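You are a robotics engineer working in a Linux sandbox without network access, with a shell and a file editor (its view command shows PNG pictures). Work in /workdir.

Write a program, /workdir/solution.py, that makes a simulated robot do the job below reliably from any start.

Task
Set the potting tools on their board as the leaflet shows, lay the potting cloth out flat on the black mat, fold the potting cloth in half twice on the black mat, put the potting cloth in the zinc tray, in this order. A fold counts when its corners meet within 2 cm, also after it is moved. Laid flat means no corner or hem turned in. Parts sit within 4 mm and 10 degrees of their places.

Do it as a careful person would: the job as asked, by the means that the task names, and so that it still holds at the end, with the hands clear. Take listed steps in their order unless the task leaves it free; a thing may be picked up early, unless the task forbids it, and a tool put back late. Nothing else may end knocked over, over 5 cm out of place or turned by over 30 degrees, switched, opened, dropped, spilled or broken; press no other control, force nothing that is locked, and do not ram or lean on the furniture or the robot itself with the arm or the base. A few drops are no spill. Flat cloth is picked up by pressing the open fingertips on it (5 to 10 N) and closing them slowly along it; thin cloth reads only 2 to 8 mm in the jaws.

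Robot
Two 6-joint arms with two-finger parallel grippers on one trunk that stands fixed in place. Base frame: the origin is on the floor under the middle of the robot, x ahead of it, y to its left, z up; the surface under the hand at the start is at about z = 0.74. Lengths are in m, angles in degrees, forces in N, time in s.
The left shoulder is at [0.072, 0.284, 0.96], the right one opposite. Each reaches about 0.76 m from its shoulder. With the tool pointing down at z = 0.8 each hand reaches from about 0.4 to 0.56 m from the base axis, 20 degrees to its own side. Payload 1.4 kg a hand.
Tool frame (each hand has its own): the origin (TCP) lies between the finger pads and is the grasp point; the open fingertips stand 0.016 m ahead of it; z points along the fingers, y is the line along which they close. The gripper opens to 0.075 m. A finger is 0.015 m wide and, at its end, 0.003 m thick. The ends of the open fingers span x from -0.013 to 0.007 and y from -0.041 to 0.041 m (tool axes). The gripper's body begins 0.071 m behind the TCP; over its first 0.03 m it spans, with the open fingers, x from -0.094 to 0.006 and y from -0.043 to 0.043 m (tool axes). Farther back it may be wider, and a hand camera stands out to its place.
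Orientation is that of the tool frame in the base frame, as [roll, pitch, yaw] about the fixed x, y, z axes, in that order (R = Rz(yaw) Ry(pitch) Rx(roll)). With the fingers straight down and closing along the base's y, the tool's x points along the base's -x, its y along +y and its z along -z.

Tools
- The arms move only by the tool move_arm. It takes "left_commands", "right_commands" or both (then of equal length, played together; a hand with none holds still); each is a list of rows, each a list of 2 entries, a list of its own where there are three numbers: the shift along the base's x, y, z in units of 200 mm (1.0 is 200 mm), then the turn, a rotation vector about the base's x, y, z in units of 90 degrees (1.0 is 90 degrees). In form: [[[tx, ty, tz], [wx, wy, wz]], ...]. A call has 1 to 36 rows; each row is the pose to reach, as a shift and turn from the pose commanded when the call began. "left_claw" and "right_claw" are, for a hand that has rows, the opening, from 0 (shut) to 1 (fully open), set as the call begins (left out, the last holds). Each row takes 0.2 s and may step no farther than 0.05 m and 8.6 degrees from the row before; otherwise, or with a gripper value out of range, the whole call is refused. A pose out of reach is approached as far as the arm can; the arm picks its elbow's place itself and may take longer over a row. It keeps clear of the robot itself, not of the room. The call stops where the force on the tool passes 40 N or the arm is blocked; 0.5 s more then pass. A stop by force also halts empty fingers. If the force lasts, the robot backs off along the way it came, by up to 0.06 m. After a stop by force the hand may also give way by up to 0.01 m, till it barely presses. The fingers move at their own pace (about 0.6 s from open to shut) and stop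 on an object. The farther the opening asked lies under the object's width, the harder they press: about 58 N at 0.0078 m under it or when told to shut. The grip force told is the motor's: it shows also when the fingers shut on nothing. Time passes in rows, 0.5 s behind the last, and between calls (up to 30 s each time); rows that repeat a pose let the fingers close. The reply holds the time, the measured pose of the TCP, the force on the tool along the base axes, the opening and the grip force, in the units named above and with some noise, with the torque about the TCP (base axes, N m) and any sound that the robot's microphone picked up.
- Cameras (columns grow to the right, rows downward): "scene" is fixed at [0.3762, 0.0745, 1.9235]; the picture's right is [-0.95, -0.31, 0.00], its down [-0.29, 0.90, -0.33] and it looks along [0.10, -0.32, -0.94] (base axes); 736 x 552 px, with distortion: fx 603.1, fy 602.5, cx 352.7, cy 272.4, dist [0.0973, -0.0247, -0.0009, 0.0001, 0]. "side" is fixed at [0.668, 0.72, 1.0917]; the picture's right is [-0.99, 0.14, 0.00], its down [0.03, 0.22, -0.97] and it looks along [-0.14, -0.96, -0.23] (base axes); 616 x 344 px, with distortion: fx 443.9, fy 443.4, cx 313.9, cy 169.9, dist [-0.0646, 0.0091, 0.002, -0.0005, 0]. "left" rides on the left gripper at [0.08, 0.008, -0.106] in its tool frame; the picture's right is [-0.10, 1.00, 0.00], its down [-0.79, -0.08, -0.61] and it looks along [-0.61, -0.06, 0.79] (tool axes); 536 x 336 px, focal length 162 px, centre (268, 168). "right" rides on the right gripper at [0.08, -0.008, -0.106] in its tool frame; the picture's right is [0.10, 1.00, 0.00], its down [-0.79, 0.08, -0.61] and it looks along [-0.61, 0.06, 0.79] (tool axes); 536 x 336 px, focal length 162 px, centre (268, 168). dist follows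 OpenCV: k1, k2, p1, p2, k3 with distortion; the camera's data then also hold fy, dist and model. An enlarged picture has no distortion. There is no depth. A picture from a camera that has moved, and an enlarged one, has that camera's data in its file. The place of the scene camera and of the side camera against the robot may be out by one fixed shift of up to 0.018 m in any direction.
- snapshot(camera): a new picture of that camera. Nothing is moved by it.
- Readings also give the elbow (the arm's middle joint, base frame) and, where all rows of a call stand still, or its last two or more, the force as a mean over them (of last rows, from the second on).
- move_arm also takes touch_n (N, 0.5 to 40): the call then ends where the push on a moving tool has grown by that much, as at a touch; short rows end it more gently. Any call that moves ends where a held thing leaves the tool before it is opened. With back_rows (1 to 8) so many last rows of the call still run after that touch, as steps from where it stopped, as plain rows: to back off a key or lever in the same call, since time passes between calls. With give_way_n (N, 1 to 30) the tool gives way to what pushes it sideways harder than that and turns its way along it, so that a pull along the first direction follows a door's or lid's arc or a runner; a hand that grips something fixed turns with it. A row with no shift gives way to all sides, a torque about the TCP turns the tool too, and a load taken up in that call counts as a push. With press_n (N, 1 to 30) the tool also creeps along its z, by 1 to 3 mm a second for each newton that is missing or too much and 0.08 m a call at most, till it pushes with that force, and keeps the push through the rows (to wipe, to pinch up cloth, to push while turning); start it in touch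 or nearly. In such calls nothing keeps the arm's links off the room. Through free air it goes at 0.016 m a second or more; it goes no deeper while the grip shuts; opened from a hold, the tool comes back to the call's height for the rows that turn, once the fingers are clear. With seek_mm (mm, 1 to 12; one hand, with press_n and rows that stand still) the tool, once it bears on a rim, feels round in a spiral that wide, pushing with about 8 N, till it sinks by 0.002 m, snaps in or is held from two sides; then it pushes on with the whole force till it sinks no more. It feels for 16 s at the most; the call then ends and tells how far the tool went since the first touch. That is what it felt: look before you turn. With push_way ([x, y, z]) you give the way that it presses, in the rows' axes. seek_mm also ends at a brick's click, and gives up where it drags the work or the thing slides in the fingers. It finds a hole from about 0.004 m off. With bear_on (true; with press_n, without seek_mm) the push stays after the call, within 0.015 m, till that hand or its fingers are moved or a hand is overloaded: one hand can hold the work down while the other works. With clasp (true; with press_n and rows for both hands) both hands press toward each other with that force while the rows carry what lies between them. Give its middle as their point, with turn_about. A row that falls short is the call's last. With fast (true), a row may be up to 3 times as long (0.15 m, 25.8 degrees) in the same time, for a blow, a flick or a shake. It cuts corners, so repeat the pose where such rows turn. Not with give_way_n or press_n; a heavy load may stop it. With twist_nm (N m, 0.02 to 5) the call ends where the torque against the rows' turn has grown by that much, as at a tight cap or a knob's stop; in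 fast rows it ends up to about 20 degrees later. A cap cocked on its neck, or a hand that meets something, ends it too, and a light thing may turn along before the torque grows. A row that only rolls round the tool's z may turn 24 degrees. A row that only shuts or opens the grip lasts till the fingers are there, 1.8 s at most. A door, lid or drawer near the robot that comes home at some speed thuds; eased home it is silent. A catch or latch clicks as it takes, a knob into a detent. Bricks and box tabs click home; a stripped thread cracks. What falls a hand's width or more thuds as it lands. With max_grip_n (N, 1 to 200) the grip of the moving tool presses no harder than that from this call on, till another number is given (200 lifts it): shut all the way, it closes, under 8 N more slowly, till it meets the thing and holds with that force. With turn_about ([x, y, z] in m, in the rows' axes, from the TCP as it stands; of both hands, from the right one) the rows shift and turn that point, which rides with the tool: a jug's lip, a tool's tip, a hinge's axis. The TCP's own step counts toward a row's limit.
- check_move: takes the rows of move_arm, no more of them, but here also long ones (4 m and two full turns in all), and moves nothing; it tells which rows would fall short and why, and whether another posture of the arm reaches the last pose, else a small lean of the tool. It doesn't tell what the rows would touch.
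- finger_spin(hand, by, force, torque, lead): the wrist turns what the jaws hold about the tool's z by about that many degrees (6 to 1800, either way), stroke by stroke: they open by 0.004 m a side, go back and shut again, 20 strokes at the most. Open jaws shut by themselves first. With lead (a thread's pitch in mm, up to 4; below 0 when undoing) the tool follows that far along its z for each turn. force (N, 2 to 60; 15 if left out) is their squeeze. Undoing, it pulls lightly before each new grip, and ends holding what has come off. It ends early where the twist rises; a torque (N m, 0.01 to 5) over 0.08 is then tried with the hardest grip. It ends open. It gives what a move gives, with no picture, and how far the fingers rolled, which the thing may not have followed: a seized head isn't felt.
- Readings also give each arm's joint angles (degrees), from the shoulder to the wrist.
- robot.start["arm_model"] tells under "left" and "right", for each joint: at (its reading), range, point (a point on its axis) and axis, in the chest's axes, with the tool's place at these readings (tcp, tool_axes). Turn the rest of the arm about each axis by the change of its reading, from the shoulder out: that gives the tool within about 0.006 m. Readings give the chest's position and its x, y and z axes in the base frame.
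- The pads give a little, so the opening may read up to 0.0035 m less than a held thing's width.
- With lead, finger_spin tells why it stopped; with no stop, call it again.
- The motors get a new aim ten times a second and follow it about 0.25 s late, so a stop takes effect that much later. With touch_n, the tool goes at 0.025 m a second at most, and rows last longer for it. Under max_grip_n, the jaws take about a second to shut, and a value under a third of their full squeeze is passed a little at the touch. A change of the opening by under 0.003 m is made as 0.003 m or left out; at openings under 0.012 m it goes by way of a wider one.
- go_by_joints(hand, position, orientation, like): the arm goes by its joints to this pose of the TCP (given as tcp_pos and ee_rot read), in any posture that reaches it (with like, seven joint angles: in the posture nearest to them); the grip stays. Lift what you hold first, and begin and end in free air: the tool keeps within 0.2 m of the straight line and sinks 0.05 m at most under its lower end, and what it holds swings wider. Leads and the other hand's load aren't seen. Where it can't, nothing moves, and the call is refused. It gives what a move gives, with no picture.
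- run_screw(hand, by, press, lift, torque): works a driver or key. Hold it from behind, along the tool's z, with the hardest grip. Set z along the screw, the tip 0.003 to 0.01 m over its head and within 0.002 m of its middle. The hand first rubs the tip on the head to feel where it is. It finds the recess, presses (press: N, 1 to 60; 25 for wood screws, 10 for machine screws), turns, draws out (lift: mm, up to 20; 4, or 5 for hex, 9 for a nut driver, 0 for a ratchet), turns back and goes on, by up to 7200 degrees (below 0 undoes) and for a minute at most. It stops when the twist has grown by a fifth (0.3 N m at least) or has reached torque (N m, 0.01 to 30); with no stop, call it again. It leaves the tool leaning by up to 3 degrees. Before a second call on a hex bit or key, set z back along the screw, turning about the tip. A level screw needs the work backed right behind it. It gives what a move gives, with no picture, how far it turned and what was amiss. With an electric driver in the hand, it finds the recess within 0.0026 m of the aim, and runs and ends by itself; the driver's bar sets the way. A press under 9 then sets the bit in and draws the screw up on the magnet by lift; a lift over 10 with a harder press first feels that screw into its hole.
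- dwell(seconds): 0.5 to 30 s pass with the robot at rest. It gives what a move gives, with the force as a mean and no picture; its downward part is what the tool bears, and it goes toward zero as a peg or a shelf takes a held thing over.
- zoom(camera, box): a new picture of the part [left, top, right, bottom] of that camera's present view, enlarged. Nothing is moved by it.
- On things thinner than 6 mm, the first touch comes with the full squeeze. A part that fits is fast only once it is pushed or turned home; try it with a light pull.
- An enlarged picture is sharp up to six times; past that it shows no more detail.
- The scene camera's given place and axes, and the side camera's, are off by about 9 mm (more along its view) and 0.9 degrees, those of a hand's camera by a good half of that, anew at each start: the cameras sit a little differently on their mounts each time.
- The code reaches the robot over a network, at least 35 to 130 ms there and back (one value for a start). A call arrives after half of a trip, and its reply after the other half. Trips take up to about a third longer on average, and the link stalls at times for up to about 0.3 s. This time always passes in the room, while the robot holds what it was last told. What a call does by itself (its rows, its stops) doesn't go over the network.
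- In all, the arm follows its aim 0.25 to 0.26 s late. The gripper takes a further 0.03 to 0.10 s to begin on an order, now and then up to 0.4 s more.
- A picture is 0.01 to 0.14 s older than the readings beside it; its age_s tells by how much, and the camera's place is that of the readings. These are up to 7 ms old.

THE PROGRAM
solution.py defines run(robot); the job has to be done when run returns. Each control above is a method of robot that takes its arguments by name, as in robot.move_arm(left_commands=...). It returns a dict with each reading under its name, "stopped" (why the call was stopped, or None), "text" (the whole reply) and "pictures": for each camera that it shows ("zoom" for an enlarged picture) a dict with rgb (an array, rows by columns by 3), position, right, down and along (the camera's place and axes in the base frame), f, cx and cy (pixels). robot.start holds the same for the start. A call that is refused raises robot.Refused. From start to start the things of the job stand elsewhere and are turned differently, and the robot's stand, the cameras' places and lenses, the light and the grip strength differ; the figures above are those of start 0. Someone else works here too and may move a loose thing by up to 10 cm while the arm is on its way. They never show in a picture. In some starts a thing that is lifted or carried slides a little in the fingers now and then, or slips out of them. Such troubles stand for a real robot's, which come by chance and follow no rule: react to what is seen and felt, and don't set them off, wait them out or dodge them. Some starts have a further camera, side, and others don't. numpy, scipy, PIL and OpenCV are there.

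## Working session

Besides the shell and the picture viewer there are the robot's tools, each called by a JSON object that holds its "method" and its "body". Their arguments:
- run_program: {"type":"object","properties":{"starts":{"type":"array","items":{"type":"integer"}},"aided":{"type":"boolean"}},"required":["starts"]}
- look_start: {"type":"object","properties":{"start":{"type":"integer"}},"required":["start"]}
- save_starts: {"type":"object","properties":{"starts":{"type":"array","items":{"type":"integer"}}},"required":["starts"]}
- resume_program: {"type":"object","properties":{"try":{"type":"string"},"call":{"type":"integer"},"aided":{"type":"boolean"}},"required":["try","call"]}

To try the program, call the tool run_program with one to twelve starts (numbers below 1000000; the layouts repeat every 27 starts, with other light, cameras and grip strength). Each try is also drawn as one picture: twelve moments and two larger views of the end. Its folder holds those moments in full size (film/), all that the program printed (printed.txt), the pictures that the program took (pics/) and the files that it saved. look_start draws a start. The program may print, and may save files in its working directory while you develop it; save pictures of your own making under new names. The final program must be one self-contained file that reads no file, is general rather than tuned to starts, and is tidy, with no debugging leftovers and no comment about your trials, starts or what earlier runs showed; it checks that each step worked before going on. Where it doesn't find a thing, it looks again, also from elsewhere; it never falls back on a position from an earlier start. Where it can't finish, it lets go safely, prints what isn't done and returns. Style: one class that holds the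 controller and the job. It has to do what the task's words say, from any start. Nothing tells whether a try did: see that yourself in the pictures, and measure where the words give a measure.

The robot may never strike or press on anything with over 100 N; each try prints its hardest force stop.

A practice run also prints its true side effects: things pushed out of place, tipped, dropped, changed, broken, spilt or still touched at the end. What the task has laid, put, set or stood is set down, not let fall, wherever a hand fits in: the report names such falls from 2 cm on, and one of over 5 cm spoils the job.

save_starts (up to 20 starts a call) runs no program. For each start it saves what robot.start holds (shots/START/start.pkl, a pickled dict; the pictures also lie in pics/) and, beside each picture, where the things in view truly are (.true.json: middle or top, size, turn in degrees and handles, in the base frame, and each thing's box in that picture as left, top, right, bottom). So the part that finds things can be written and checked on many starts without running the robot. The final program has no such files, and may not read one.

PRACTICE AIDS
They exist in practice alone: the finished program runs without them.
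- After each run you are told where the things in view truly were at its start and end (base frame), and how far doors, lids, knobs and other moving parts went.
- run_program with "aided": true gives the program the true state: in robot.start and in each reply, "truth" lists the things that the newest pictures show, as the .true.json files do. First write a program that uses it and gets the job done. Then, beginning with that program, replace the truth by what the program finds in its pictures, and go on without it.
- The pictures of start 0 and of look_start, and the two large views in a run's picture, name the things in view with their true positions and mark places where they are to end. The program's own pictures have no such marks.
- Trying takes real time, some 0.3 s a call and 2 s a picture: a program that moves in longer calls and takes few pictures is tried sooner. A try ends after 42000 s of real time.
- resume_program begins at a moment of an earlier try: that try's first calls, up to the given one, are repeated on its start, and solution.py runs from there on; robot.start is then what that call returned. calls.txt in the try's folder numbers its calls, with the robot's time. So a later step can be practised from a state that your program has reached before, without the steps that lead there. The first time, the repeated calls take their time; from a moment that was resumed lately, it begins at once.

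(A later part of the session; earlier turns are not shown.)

```bash
cd /workdir && python - <<'EOF'
def sub(f,a,b,n=1):
    s=open(f).read();assert a in s,(f,a);open(f,'w').write(s.replace(a,b,n))
sub('src/p_cloth.py','''    def touch_down(self, poses, gap, force):
        """Sets the open fingertips of one or both hands on the cloth and presses them on it."""
        self.follow({h: [shifted(T, 0.012 * UP)] for h, T in poses.items()}, 0.03)
        for h, T in poses.items():
            self.settle(h, shifted(T, 0.012 * UP), 0.0015, 2)
        self.follow({h: [shifted(T, 0.001 * UP)] for h, T in poses.items()}, 0.008, free=False, still=0)
        self.trail''','''    def touch_down(self, poses, gap, force, within=0.01):
        """Sets the open fingertips of one or both hands on the cloth, this near their places along the closing line, and presses."""
        aims = dict(poses)
        for _ in range(3):
            self.follow({h: [shifted(T, 0.014 * UP)] for h, T in aims.items()}, 0.03)
            for h, T in aims.items():
                self.settle(h, shifted(T, 0.014 * UP), 0.0015, 2)
            self.follow({h: [shifted(T, 0.001 * UP)] for h, T in aims.items()}, 0.008, free=False, still=1)
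            misses = {h: (self.tip(h) - apply(poses[h], FINGERTIP)) * [1, 1, 0] for h in aims}
            aims = {h: shifted(T, -0.7 * misses[h]) for h, T in aims.items() if abs(misses[h] @ T[:3, 1]) > within}
            if not aims:
                break
            log('   again', {h: np.round(misses[h] * 1e3, 1) for h in aims})  # DEV
        self.trail''')
sub('src/p_cloth.py','''        angles = {h: self.angles_for(h, shifted(T, -0.001 * UP))[0] for h, T in poses.items()}
''','''        angles = {h: self.angles_for(h, shifted(self.where(h), np.clip(T[2, 3] - 0.001 - self.where(h)[2, 3], -0.004, 0) * UP))[0] for h, T in poses.items()}
''')
sub('src/p_cloth.py','def pinch(self, poses, gap, lift=0.025):','def pinch(self, poses, gap, lift=0.025, within=0.01):')
sub('src/p_cloth.py','self.touch_down(poses, gap, 7)','self.touch_down(poses, gap, 7, within)')
EOF
cat > src/q_fold.py <<'EOF'

    # ------------------------------------------------------------ folding

    def footprint_costs(self, ground, middles, u, half):
        """How unfit the mat is for a rectangle of cloth at these middles, with its first half size along u."""
        shape = box_grid((0, 0), half, 0.03)[:, :2] @ np.array([u, across(u)])
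        return map_value(ground, ground.cost, np.asarray(middles)[..., None, :] + shape).mean(-1)

    def plan_second_fold(self, ground, ends, shifts=(0.0,)):
        """How to lift a strip by the two ends of its crosswise crease with the hands side by side, and where to lay it."""
        best, length = NS(cost=math.inf), CLOTH_SIDE / 2
        points = dict(zip(HANDS, sorted(ends, key=lambda p: -p[1])))
        middle, crease = np.mean(ends, 0), unit(points["left"] - points["right"])
        for way, ahead, shift in itertools.product((across(crease), -across(crease)), (0.02, 0.07, 0.12, 0.17), shifts):
            end = ahead * way + shift * crease
            route = self.lay_route(end, way, length, FOLD_DRAG, 0.0)
            reach = [norm((lift_to(points[h], 0) + route[i] - SHOULDER[h])[:2]) for h in HANDS for i in (0, -1)]
            cost = 5 * self.footprint_costs(ground, middle + end - way * (length / 2 - RIDGE), way, (length / 2 + 0.015, length / 2 + 0.015))
            if max(reach) < 0.68 and cost < best.cost:
                moves = [pose(p=(length + 0.035) * UP)] + [pose(p=route[i]) for i in (0, 2, -1)]
                poses, effort = self.pinch_pair(points, heading(way), FOLD_GAP, moves)
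                if cost + effort < best.cost:
                    best = NS(cost=cost + effort, poses=poses, points=points, way=way, route=route)
        return best

    def plan_first_fold(self, view, corners):
        """How to lift the flat cloth by its crease, and where to lay the strip so that it can be folded again."""
        ground, length, middle = self.ground_costs(), CLOTH_SIDE / 2, corners.mean(0)
        halves, grips = (corners + np.roll(corners, -1, 0)) / 2, []
        for k in range(4):
            u = unit(halves[k] - halves[k - 2])
            points = {"left": inset_point(view, halves[k], -u, HEM_INSET), "right": inset_point(view, halves[k - 2], u, HEM_INSET)}
            poses, cost = self.pinch_pair(points, heading(across(u)), FOLD_GAP)
            grips += [NS(u=u, points=points, poses=poses, cost=cost)] if cost < 50 else []
        middles, options = box_grid(self.mat[:2, 3], (0.14, 0.14), 0.02)[:, :2], []
        square_on = unit(sum(SIDE[h] * unit(SHOULDER[h][:2] - self.mat[:2, 3]) for h in HANDS))
        for grip, swing, side in itertools.product(grips, np.radians(np.arange(-100, 101, 10)), (1, -1)):
            u = direction(heading(grip.u) + swing)
            way, crease = side * across(u), across(u) * np.sign(across(u)[1])
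            cost = grip.cost + 3 * self.footprint_costs(ground, middles, u, (length + 0.005, length / 2 + 0.005)) + 0.2 * abs(swing)
            cost = cost + 3 * (1 - square_on @ crease)
            ends = {h: middles + SIDE[h] * u * (length - HEM_INSET) + way * (length / 2 - RIDGE) for h in HANDS}
            cost = cost + arms_crossing(ends) + arms_crossing({h: p - way * (length + FOLD_DRAG) for h, p in ends.items()})
            for h, end in ends.items():
                last, first, second = (np.linalg.norm(p - SHOULDER[h][:2], axis=1)
                                       for p in (end, end - way * length, middles + SIDE[h] * crease * 0.08))
                cost = cost + (8 * np.maximum(last - 0.58, 0) + 8 * np.maximum(first - 0.6, 0) + 8 * np.maximum(second - 0.5, 0)
                               + 8 * np.maximum(0.22 - np.minimum(last, first), 0) + 15 * np.maximum(0.06 - map_value(ground, ground.room, end), 0))
            for k in np.argsort(cost)[[0, 3, 8]]:
                options.append(NS(cost=float(cost[k]), grip=grip, swing=swing, u=u, way=way, middle=middles[k]))
        best, tried = None, 0
        for option in sorted(options, key=lambda o: o.cost)[:60]:
            second = self.plan_second_fold(ground, option.middle + np.outer((1, -1), across(option.u)) * (length / 2 - HEM_INSET))
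            if second.cost >= 50:
                continue
            routes, axes, reach = {}, {}, norm(option.grip.points["left"] - option.grip.points["right"]) / 2
            for h in HANDS:
                end = option.middle + SIDE[h] * option.u * reach + option.way * (length / 2 - RIDGE)
                lay = self.lay_route(end, option.way, length, FOLD_DRAG)
                parts = np.linspace(0, 1, 5)[1:-1]
                pivots = middle + parts[:, None] * (lay[0][:2] - SIDE[h] * option.u * reach - middle)
                arc = [np.r_[p + SIDE[h] * direction(heading(option.grip.u) + s * option.swing) * reach, lay[0][2]] for p, s in zip(pivots, parts)]
                routes[h] = [np.r_[option.grip.points[h], lay[0][2]], *arc, *lay]
                axes[h] = [turn([0, 0, s * option.swing]) @ option.grip.poses[h][:3, :3] for s in (0, *parts, *[1] * len(lay))]
            option.plans, effort = self.plan_routes(option.grip.poses, routes, axes, strict=6)
            option.parts = (option.cost, second.cost, effort)  # DEV
            option.cost += second.cost + 0.2 * effort
            if effort < 50:
                best, tried = option if best is None or option.cost < best.cost else best, tried + 1
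                if tried == 4:
                    break
        return best

    def grip_exactly(self, view, poses, gap=FOLD_GAP):
        """Pinches the cloth at the places that a view shows under these poses, with all their hands or none; gives the poses, or None."""
        for hand, T in poses.items():
            self.travel(hand, shifted(T, 0.06 * UP), gap, still=2)
        shifts = {h: self.cloth_shift(h, view, apply(T, FINGERTIP)[:2]) for h, T in poses.items()}
        shifts = {h: np.zeros(2) if s is None else s for h, s in shifts.items()}  # DEV
        if any(shift is None for shift in shifts.values()):
            return None
        poses = {h: shifted(T, lift_to(shifts[h], 0.0)) for h, T in poses.items()}
        if self.pinch(poses, gap, 0.012, 0.0018):
            return poses
        self.let_go(poses, gap)
        return None

    def fold_first(self, view):
        plan = self.plan_first_fold(view, squareness(view).corners)
        log('   fold1', plan and (round(np.degrees(heading(plan.grip.u))), round(np.degrees(plan.swing)), plan.middle, round(np.degrees(heading(plan.way))), np.round(plan.parts, 1)))  # DEV
        if plan is None or self.grip_exactly(view, plan.grip.poses) is None:
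            return None
        self.follow(plan.plans, 0.03, free=False)
        dev_laid(self)  # DEV
        self.put_down(FOLD_GAP)
        return plan

    def fold_second(self, view):
        corners = hem_corners(view)
        halves = (corners + np.roll(corners, -1, 0)) / 2
        k = int(norm(halves[0] - halves[2]) > norm(halves[1] - halves[3]))
        u = unit(halves[k] - halves[k + 2])
        ends = [inset_point(view, halves[k], -u, HEM_INSET + 0.004), inset_point(view, halves[k + 2], u, HEM_INSET + 0.004)]
        plan = self.plan_second_fold(self.ground_costs(), ends, (0.0, -0.04, 0.04))
        log('   fold2', plan.cost, plan.cost < 50 and (round(np.degrees(heading(plan.way))), plan.route[-1]))  # DEV
        poses = plan.cost < 50 and self.grip_exactly(view, plan.poses)
        if not poses:
            return None
        self.follow({h: [shifted(poses[h], p) for p in (plan.route[0] * UP, *plan.route)] for h in HANDS}, 0.03, free=False)
        dev_laid(self)  # DEV
        self.put_down(FOLD_GAP)
        return plan

    # ------------------------------------------------------------ taking the folded cloth to the tray

    def carry_packet(self, view, apex, goal, floor, crosswise=False, gap=FOLD_GAP):
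        """Lifts the folded cloth by a corner and lays it down at a goal."""
        corners = hem_corners(view)
        apex = corners[np.linalg.norm(corners - apex, axis=1).argmin()]
        out = unit(apex - corners.mean(0))
        point, along = apex - out * (gap / 2 + (0.02 if crosswise else 0.026)), heading(out) + crosswise * math.pi / 2
        length = norm(point - corners.mean(0)) + norm(apex - corners.mean(0))
        best = NS(cost=math.inf)
        for hand in HANDS:
            T, effort = self.pinch_pose(hand, point, along, gap, 0.1)
            for way in (direction(heading(goal[:, 0]) + a) for a in np.radians(np.arange(45, 405, 90))):
                swing = wrap(heading(way) - heading(out))
                lay = self.lay_route(goal[:2, 3] + way * (length - 0.133 - RIDGE / 2), way, length - RIDGE / 2, 0.02, floor + 0.006)
                route = [np.r_[point - 0.4 * length * out, lay[0][2]], *lay]
                if effort + 0.5 * abs(swing) < min(best.cost, 50):
                    plans, cost = self.plan_routes({hand: T}, {hand: route}, {hand: [T[:3, :3]] + [turn(swing * UP) @ T[:3, :3]] * len(lay)}, strict=6)
                    if effort + 0.5 * abs(swing) + 0.2 * cost < best.cost and cost < 50:
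                        best = NS(cost=effort + 0.5 * abs(swing) + 0.2 * cost, poses={hand: T}, plans=plans, swing=swing, way=way)
        log('   packet', best.cost, best.cost < 50 and (list(best.poses), round(np.degrees(best.swing))))  # DEV
        if best.cost >= 50 or not self.grip_exactly(view, best.poses, gap):
            return None
        dev_follow(self, best.plans)  # DEV
        self.put_down(gap)
        return best
EOF
cat >> src/e_cloth_vision.py <<'EOF'


def inset_point(view, point, inward, inset):
    """The place this far inside the cloth's edge, on the line through a point near that edge."""
    line = point + np.outer(np.arange(-0.03, 0.03, 0.0005), inward)
    return line[(plan_sample(view, view.mask, line[None])[0] > 0.5).argmax()] + inset * inward
EOF
python - <<'EOF'
def sub(f,a,b,n=1):
    s=open(f).read();assert a in s,(f,a);open(f,'w').write(s.replace(a,b,n))
sub('/workdir/src/p_cloth.py','def put_down(self):','def put_down(self, gap=0.04):')
sub('/workdir/src/p_cloth.py','''if self.gap(h) < 0.02]
        for _ in range(3):''','''if self.gap(h) < 0.03 and np.abs(self.motor_angles(h) - PARKED).max() > 0.1]
        for _ in range(3):''')
sub('/workdir/src/p_cloth.py','''            self.let_go(hands)

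    def spread_once''','''            self.let_go(hands, gap)

    def spread_once''')
EOF
cat > exp/plib.py <<'EOF'
import traceback
VIEWS=[]
def tcloth(j): return j.robot.truth.get('potting cloth') if hasattr(j.robot,'truth') else None
def keepv(j,v,tag,**more):
    k='%03d_%s'%(len(VIEWS),tag);VIEWS.append(k)
    pickle.dump(dict(origin=v.origin,tones=v.tones.astype(np.float16),unk=np.packbits(v.unk),rgb=cv2.imencode('.png',v.rgb)[1],truth=tcloth(j),mat=j.mat,tmat=getattr(j.robot,'truth',{}).get('black mat'),scene=j.scene_pose,**more),open('v_%s.pkl'%k,'wb'));return k
def tshort(j):
    t=tcloth(j)
    if not t: return ''
    C=np.array(t['own_corners']);return 'open %.2f tshort %s z %s'%(t['lies_open'],np.round(376-np.linalg.norm(C-np.roll(C,1,0),axis=1)*1e3).astype(int).tolist(),np.round(C[:,2]*1e3-742).astype(int).tolist())
def dev_smooth(j,v,s,astray):
    log('SMOOTH',keepv(j,v,'smooth'),'share %.3f flaw %.0f astray %.0f'%(v.share,s.flaw*1e3,astray*1e3),*[np.round(x*1e3).astype(int).tolist() for x in (s.missing,s.notches,s.short,s.slack[:2])],tshort(j),'t %.0f'%j.reading['clock'])
def dev_round(j,v,g):
    log('ROUND',keepv(j,v,'round',marks=[x.point for x in (g or {}).values()]),'share %.2f'%v.share,g and {h:'%.1f'%x.corner.own for h,x in g.items()},tshort(j),'t %.0f n %d'%(j.reading['clock'],j.robot.n))
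def dev_near(j,near,view,point): keepv(j,near,'near',point=point)
def dev_hang(j): pass
def dev_laid(j):
    j.robot.snapshot(camera='left');log('   laid',pairs(j))
def pairs(j):
    t=tcloth(j)
    if not t: return ''
    C=np.array(t['own_corners']);return {'%d%d'%(a,b):np.round((C[b]-C[a])*1e3).astype(int).tolist() for a,b in itertools.combinations(range(4),2) if norm(C[a]-C[b])<.12}
def dev_follow(j,plans):
    h=list(plans)[0];P=plans[h];k=int(np.argmax([T[2,3] for T in P]))+1
    j.follow({h:P[:k]},.03,free=False);sidepic(j,'hang',j.tip(h)-.1*UP,.16);dev_laid(j);j.follow({h:P[k:]},.03,free=False);dev_laid(j)
def folded_view(j,tag,near=None):
    j.park();j.track_furniture(j.picture('scene'));v=j.look_at_cloth('scene',near);w=j.look_at_cloth('scene',v.middle,.24 if v.share>.35 else .16)
    log('FOLD',keepv(j,w,tag),'share %.3f'%w.share,pairs(j),'top',tcloth(j)['top_z'],'t %.0f n %d'%(j.reading['clock'],j.robot.n));return w
def offset(j): return j.mat[:2,3]-np.array(j.robot.truth['black mat']['top'][:2]) if 'black mat' in j.robot.truth else np.zeros(2)
def tpose(j,n):
    t=j.robot.truth.get(n);return t and (np.round(np.array(t['centre'][:2])*1e3).tolist(),t['yaw'])
def guarded(f,*a):
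    try: return f(*a)
    except Exception: log('CRASH',traceback.format_exc()[-900:])
def layer_test(j,v,way):
    # stroke the top layer along way and see how the corners' misfit changes
    for d,force in ((.012,3),):
        h,T,c=j.plan_stroke(v.middle,d*way,.06)
        if c<50: j.stroke(h,T,d*way,.06,force);log('   way',np.round(way,2));v=folded_view(j,'stroked')
    return v
def stage_items(j):
    j.park(); j.survey(); m=j.calibrate(); log('calib %.1f'%m.max())
    j.review();log('BOARD',tpose(j,'tool board'));j.clear_board();log('BOARD',tpose(j,'tool board'),'intr %.3f'%j.intrusion(j.board,BOARD_HALF),j.strayed('board'))
    log('TOOLS',j.set_tools(),'t %.0f'%j.reading['clock'])
    for it in KIT: log('END',it.name,dev_seat(j,it))
    log('TRAY',tpose(j,'zinc tray'));j.clear_tray();log('TRAY',tpose(j,'zinc tray'),'intr %.3f'%j.intrusion(j.tray,TRAY_HALF),j.strayed('tray'));checkpoint(j,'items');times(j)
def stage_folds(j,v):
    for k in range(2):
        p=j.fold_first(v)
        if p: break
        v,ok=j.smooth(j.cloth_in_sight())
    if not p: return
    v=folded_view(j,'fold1');j.way1=p.way;checkpoint(j,'fold1')
    C=true_corners(j)[:,:2];a=np.argsort(np.linalg.norm(C-C[0],axis=1));Z=true_corners(j)[:,2]
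    s=np.mean([(C[x]-C[y])@p.way*np.sign(Z[x]-Z[y]+1e-6) for x,y in ((a[0],a[1]),(a[2],a[3]))]);log('   top-bottom along way %.1f'%(s*1e3))
    v=layer_test(j,v,p.way*(-1 if s>0 else 1))
    for k in range(2):
        p=j.fold_second(v);v=folded_view(j,'fold2')
        if p: break
    if not p: return
    checkpoint(j,'fold2');sidepic(j,'pack',np.r_[v.middle,MAT_Z],.12)
    for k,(goal,z,cross) in enumerate(((j.tray,TRAY_Z,False),(j.mat,MAT_Z,True),(j.tray,TRAY_Z,False))):
        tip=true_corners(j)[:,:2].mean(0)+offset(j);apex=2*v.middle-tip if k<2 else tip
        j.carry_packet(v,apex,goal,z,cross);v=folded_view(j,'carried',goal[:2,3])
def stage_end(j):
    log('RETURN',j.return_furniture(),tpose(j,'tool board'),tpose(j,'zinc tray'))
    j.park();j.picture('scene');log('END',[dev_seat(j,it)[5:] for it in KIT]);times(j)
EOF
cat > exp/p1.py <<'EOF'
def run(robot):
    j=PottingJob(Counted(robot));j.keep=0
    guarded(stage_items,j)
    v=guarded(j.lay_flat);checkpoint(j,'flat');times(j)
    if v: guarded(stage_folds,j,v)
    guarded(stage_end,j)
EOF
cat > t43.py <<'EOF'
# offline smoke test of the cloth stages with the kinematic mock
exec(open('mock.py').read())
import traceback
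for n in ('dev_smooth','dev_round','dev_near','dev_laid'): globals()[n]=lambda *a:0
def dev_follow(j,p): j.follow(p,.03)
def vload(f):
    v=pickle.load(open(f,'rb'));V=cloth_view(v['origin'],v['tones'].astype(np.float32),v['unk']);c=NS(rgb=v['rgb']);develop(c,colour_gain(v['rgb']))
    return np.clip(c.image,0,255).astype(np.uint8),V.mask,V
for i in map(int,sys.argv[1:]):
    j,t=mock_job(i);j.homes={'board':j.board,'tray':j.tray};j.track_furniture=lambda *a,**k:0;t0=time.time();paint(j)
    j.fit_board=lambda *a:NS(share=1,good=1);find_tray=lambda c,k:(k,1)
    p=j.plan_board_aside()
    if p: j.shove(p);j.board=shifted(j.board,p.by)
    j.poses={it.name:j.board@it.seat for it in KIT}
    old=j.drag_tray
    def dt(by): old(by);j.tray=shifted(j.tray,by)
    j.drag_tray=dt;j.clear_tray()
    rgb,m,V=vload('runs/022_start17/v_5.pkl');paint(j,rgb,m,(V.origin+.36-V.middle))
    v=j.cloth_in_sight();print(i,'share',v.share)
    if i==1:
        j.smooth(v)
        g=j.choose_grips(v,None,np.random.default_rng(0),.05);print(j.spread_once(v,g));j.park()
        g=j.single_grip(v,np.random.default_rng(0));print(j.spread_once(v,g));j.park()
    p=j.fold_first(v);j.park()
    if p:
        X,Y=np.meshgrid(*[np.arange(720)*.001+o for o in V.origin]);c=V.middle
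        paint(j,rgb,m*(np.abs(Y-c[1])<.094),p.middle-j.mat[:2,3]+turn([0,0,heading(p.u)])[:2,:2]@(V.origin+.36-V.middle),heading(p.u));v=j.cloth_in_sight()
        q=j.fold_second(v);j.park()
        if q:
            mid=np.mean(list(q.points.values()),0)+q.route[-1][:2]-q.way*.07
            paint(j,rgb,m*(np.abs(Y-c[1])<.094)*(np.abs(X-c[0])<.094),mid-j.mat[:2,3]+turn([0,0,heading(q.way)])[:2,:2]@(V.origin+.36-V.middle),heading(q.way));v=j.cloth_in_sight()
            j.carry_packet(v,v.middle+.09*(p.way+q.way),j.tray,TRAY_Z)
    print('  %.0fs'%(time.time()-t0),j.robot.far)
EOF
timeout 550 python t43.py 1 2>&1 | cut -c1-170 | tail -60
```

```text
   shove left [-22.  83.   0.] cost 0.3 lean 22 share 1.00 1
   haul left [-25.  94.   0.] miss 0.0 [-0. -0. -0. -0. -0. -0.] [0, 0, 0]
1 share 0.9535494001810774
   stroke right [ 11. -36.   0.] [[0, 0, 1], [-11, -5, -18], [-11, -5, -18]]
   stroke left [14.  9.  0.] [[0, 0, 1], [-9, 1, -14], [-9, 1, -14]]
   stroke left [-23.   0.   0.] [[0, 0, 1], [-1, 0, -4], [-1, 0, -4]]
   stroke right [ 11. -36.   0.] [[0, 0, 1], [-11, -5, -18], [-11, -5, -18]]
   stroke right [-16. -23.   0.] [[0, 0, 1], [-2, -2, -6], [-2, -2, -6]]
   moved left [1. 0.] own 1.0
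   pinch left lean 12 0.002 [[0, 0, 1], [2, 0, -8], [2, 0, -8]]
   moved right [1. 2.] own 0.7
   pinch right lean 12 0.002 [[0, 0, 1], [1, -7, -13], [1, -7, -13]]
   stretch 0.304 -> 0.484 0.484 0.002 0.002
   flip -0.168 -1
   lay way -170 cost 0.06 7.4 drag 0.07 len 0.27 [array([0.261, 0.315]), array([ 0.3451, -0.1619])]
[0.9848 0.1736]
   moved left [ 1. -0.] own 0.7
   pinch left lean 0 0.002 [[0, 0, 1], [-7, 8, -19], [-7, 8, -19]]
   lay way 0 cost 0.00 5.2 drag 0.07 len 0.36 [array([0.636, 0.1  ])]
[-1. -0.]
   fold1 (89, 50, array([0.396, 0.08 ]), 49, array([1.8, 1.9, 6.2]))
   shift left [0.6 0.9] 1.00 known 0.69
   shift right [ 0.6 -0.9] 1.00 known 0.77
   pinch left lean 12 0.002 [[0, 0, 1], [-13, -6, -19], [-13, -6, -19]]
   pinch right lean 0 0.002 [[0, 0, 1], [-13, -4, -21], [-13, -4, -21]]
   fold2 2.2725223387028697 (-42, array([ 0.0523, -0.0466,  0.005 ]))
   shift left [1.1 0.6] 1.00 known 0.82
   shift right [-1.4 -2.1] 0.99 known 0.84
   pinch left lean 0 0.002 [[0, 0, 1], [-17, 3, -20], [-17, 3, -20]]
   pinch right lean 40 0.002 [[0, 1, 1], [-19, -21, -26], [-19, -21, -26]]
   packet 1.3453449817497811 (['right'], -61)
   shift right [ 0.6 -1.6] 0.99 known 0.84
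   pinch right lean 28 0.002 [[0, 0, 1], [-15, -19, -35], [-15, -19, -35]]
  22s 0
```

```bash
cd /workdir && ls && wc -l src/*.py exp/*.py && cat mk.sh && cat exp/p1.py exp/plib.py
```

```text
dev.py
exp
fm.py
fm2.py
kin0.py
mk.sh
mock.py
pics
pv.py
runs
shots
solution.py
src
st.py
start0
t1.py
t10.py
t11.py
t12.py
t13.py
t14.py
t15.py
t16.py
t17.py
t18.py
t19.py
t2.py
t20.py
t21.py
t22.py
t23.py
t24.py
t25.py
t26.py
t27.py
t28.py
t29.py
t3.py
t30.py
t31.py
t32.py
t33.py
t34.py
t35.py
t36.py
t37.py
t4.py
t40.py
t41.py
t42.py
t43.py
t5.py
t6.py
t7.py
t8.py
t9.py
tmp
tools_m.py
tr.py
   205 src/a_geom.py
   256 src/b_vision.py
   107 src/c_body.py
    90 src/d_space.py
   167 src/e_cloth_vision.py
   275 src/f_items.py
   270 src/g_arms.py
   152 src/h_plan.py
   387 src/k_items.py
   161 src/m_room.py
   440 src/p_cloth.py
   139 src/q_fold.py
    35 exp/base.py
     8 exp/c0.py
     9 exp/c1.py
    16 exp/c2.py
    14 exp/c3.py
    26 exp/c4.py
    19 exp/c5.py
    11 exp/c6.py
    17 exp/c7.py
    26 exp/cal2.py
    16 exp/calib.py
    63 exp/clib.py
    21 exp/d1.py
    16 exp/d2.py
    21 exp/d3.py
    52 exp/devhead.py
     9 exp/e1.py
    14 exp/e2.py
    22 exp/e3.py
    11 exp/e4.py
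     7 exp/e5.py
    15 exp/fric.py
    15 exp/g2.py
    33 exp/geo.py
     9 exp/i1.py
    20 exp/i2.py
    19 exp/ilib.py
    22 exp/k1.py
     6 exp/p1.py
    67 exp/plib.py
    29 exp/s1.py
  3317 total
#!/bin/bash
cd /workdir; cat src/[a-y]_*.py exp/devhead.py $(for n in "$@"; do echo exp/$n.py; done) > solution.py
def run(robot):
    j=PottingJob(Counted(robot));j.keep=0
    guarded(stage_items,j)
    v=guarded(j.lay_flat);checkpoint(j,'flat');times(j)
    if v: guarded(stage_folds,j,v)
    guarded(stage_end,j)
import traceback
VIEWS=[]
def tcloth(j): return j.robot.truth.get('potting cloth') if hasattr(j.robot,'truth') else None
def keepv(j,v,tag,**more):
    k='%03d_%s'%(len(VIEWS),tag);VIEWS.append(k)
    pickle.dump(dict(origin=v.origin,tones=v.tones.astype(np.float16),unk=np.packbits(v.unk),rgb=cv2.imencode('.png',v.rgb)[1],truth=tcloth(j),mat=j.mat,tmat=getattr(j.robot,'truth',{}).get('black mat'),scene=j.scene_pose,**more),open('v_%s.pkl'%k,'wb'));return k
def tshort(j):
    t=tcloth(j)
    if not t: return ''
    C=np.array(t['own_corners']);return 'open %.2f tshort %s z %s'%(t['lies_open'],np.round(376-np.linalg.norm(C-np.roll(C,1,0),axis=1)*1e3).astype(int).tolist(),np.round(C[:,2]*1e3-742).astype(int).tolist())
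def dev_smooth(j,v,s,astray):
    log('SMOOTH',keepv(j,v,'smooth'),'share %.3f flaw %.0f astray %.0f'%(v.share,s.flaw*1e3,astray*1e3),*[np.round(x*1e3).astype(int).tolist() for x in (s.missing,s.notches,s.short,s.slack[:2])],tshort(j),'t %.0f'%j.reading['clock'])
def dev_round(j,v,g):
    log('ROUND',keepv(j,v,'round',marks=[x.point for x in (g or {}).values()]),'share %.2f'%v.share,g and {h:'%.1f'%x.corner.own for h,x in g.items()},tshort(j),'t %.0f n %d'%(j.reading['clock'],j.robot.n))
def dev_near(j,near,view,point): keepv(j,near,'near',point=point)
def dev_hang(j): pass
def dev_laid(j):
    j.robot.snapshot(camera='left');log('   laid',pairs(j))
def pairs(j):
    t=tcloth(j)
    if not t: return ''
    C=np.array(t['own_corners']);return {'%d%d'%(a,b):np.round((C[b]-C[a])*1e3).astype(int).tolist() for a,b in itertools.combinations(range(4),2) if norm(C[a]-C[b])<.12}
def dev_follow(j,plans):
    h=list(plans)[0];P=plans[h];k=int(np.argmax([T[2,3] for T in P]))+1
    j.follow({h:P[:k]},.03,free=False);sidepic(j,'hang',j.tip(h)-.1*UP,.16);dev_laid(j);j.follow({h:P[k:]},.03,free=False);dev_laid(j)
def folded_view(j,tag,near=None):
    j.park();j.track_furniture(j.picture('scene'));v=j.look_at_cloth('scene',near);w=j.look_at_cloth('scene',v.middle,.24 if v.share>.35 else .16)
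    log('FOLD',keepv(j,w,tag),'share %.3f'%w.share,pairs(j),'top',tcloth(j)['top_z'],'t %.0f n %d'%(j.reading['clock'],j.robot.n));return w
def offset(j): return j.mat[:2,3]-np.array(j.robot.truth['black mat']['top'][:2]) if 'black mat' in j.robot.truth else np.zeros(2)
def tpose(j,n):
    t=j.robot.truth.get(n);return t and (np.round(np.array(t['centre'][:2])*1e3).tolist(),t['yaw'])
def guarded(f,*a):
    try: return f(*a)
    except Exception: log('CRASH',traceback.format_exc()[-900:])
def layer_test(j,v,way):
    # stroke the top layer along way and see how the corners' misfit changes
    for d,force in ((.012,3),):
        h,T,c=j.plan_stroke(v.middle,d*way,.06)
        if c<50: j.stroke(h,T,d*way,.06,force);log('   way',np.round(way,2));v=folded_view(j,'stroked')
    return v
def stage_items(j):
    j.park(); j.survey(); m=j.calibrate(); log('calib %.1f'%m.max())
    j.review();log('BOARD',tpose(j,'tool board'));j.clear_board();log('BOARD',tpose(j,'tool board'),'intr %.3f'%j.intrusion(j.board,BOARD_HALF),j.strayed('board'))
    log('TOOLS',j.set_tools(),'t %.0f'%j.reading['clock'])
    for it in KIT: log('END',it.name,dev_seat(j,it))
    log('TRAY',tpose(j,'zinc tray'));j.clear_tray();log('TRAY',tpose(j,'zinc tray'),'intr %.3f'%j.intrusion(j.tray,TRAY_HALF),j.strayed('tray'));checkpoint(j,'items');times(j)
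def stage_folds(j,v):
    for k in range(2):
        p=j.fold_first(v)
        if p: break
        v,ok=j.smooth(j.cloth_in_sight())
    if not p: return
    v=folded_view(j,'fold1');j.way1=p.way;checkpoint(j,'fold1')
    C=true_corners(j)[:,:2];a=np.argsort(np.linalg.norm(C-C[0],axis=1));Z=true_corners(j)[:,2]
    s=np.mean([(C[x]-C[y])@p.way*np.sign(Z[x]-Z[y]+1e-6) for x,y in ((a[0],a[1]),(a[2],a[3]))]);log('   top-bottom along way %.1f'%(s*1e3))
    v=layer_test(j,v,p.way*(-1 if s>0 else 1))
    for k in range(2):
        p=j.fold_second(v);v=folded_view(j,'fold2')
        if p: break
    if not p: return
    checkpoint(j,'fold2');sidepic(j,'pack',np.r_[v.middle,MAT_Z],.12)
    for k,(goal,z,cross) in enumerate(((j.tray,TRAY_Z,False),(j.mat,MAT_Z,True),(j.tray,TRAY_Z,False))):
        tip=true_corners(j)[:,:2].mean(0)+offset(j);apex=2*v.middle-tip if k<2 else tip
        j.carry_packet(v,apex,goal,z,cross);v=folded_view(j,'carried',goal[:2,3])
def stage_end(j):
    log('RETURN',j.return_furniture(),tpose(j,'tool board'),tpose(j,'zinc tray'))
    j.park();j.picture('scene');log('END',[dev_seat(j,it)[5:] for it in KIT]);times(j)
```

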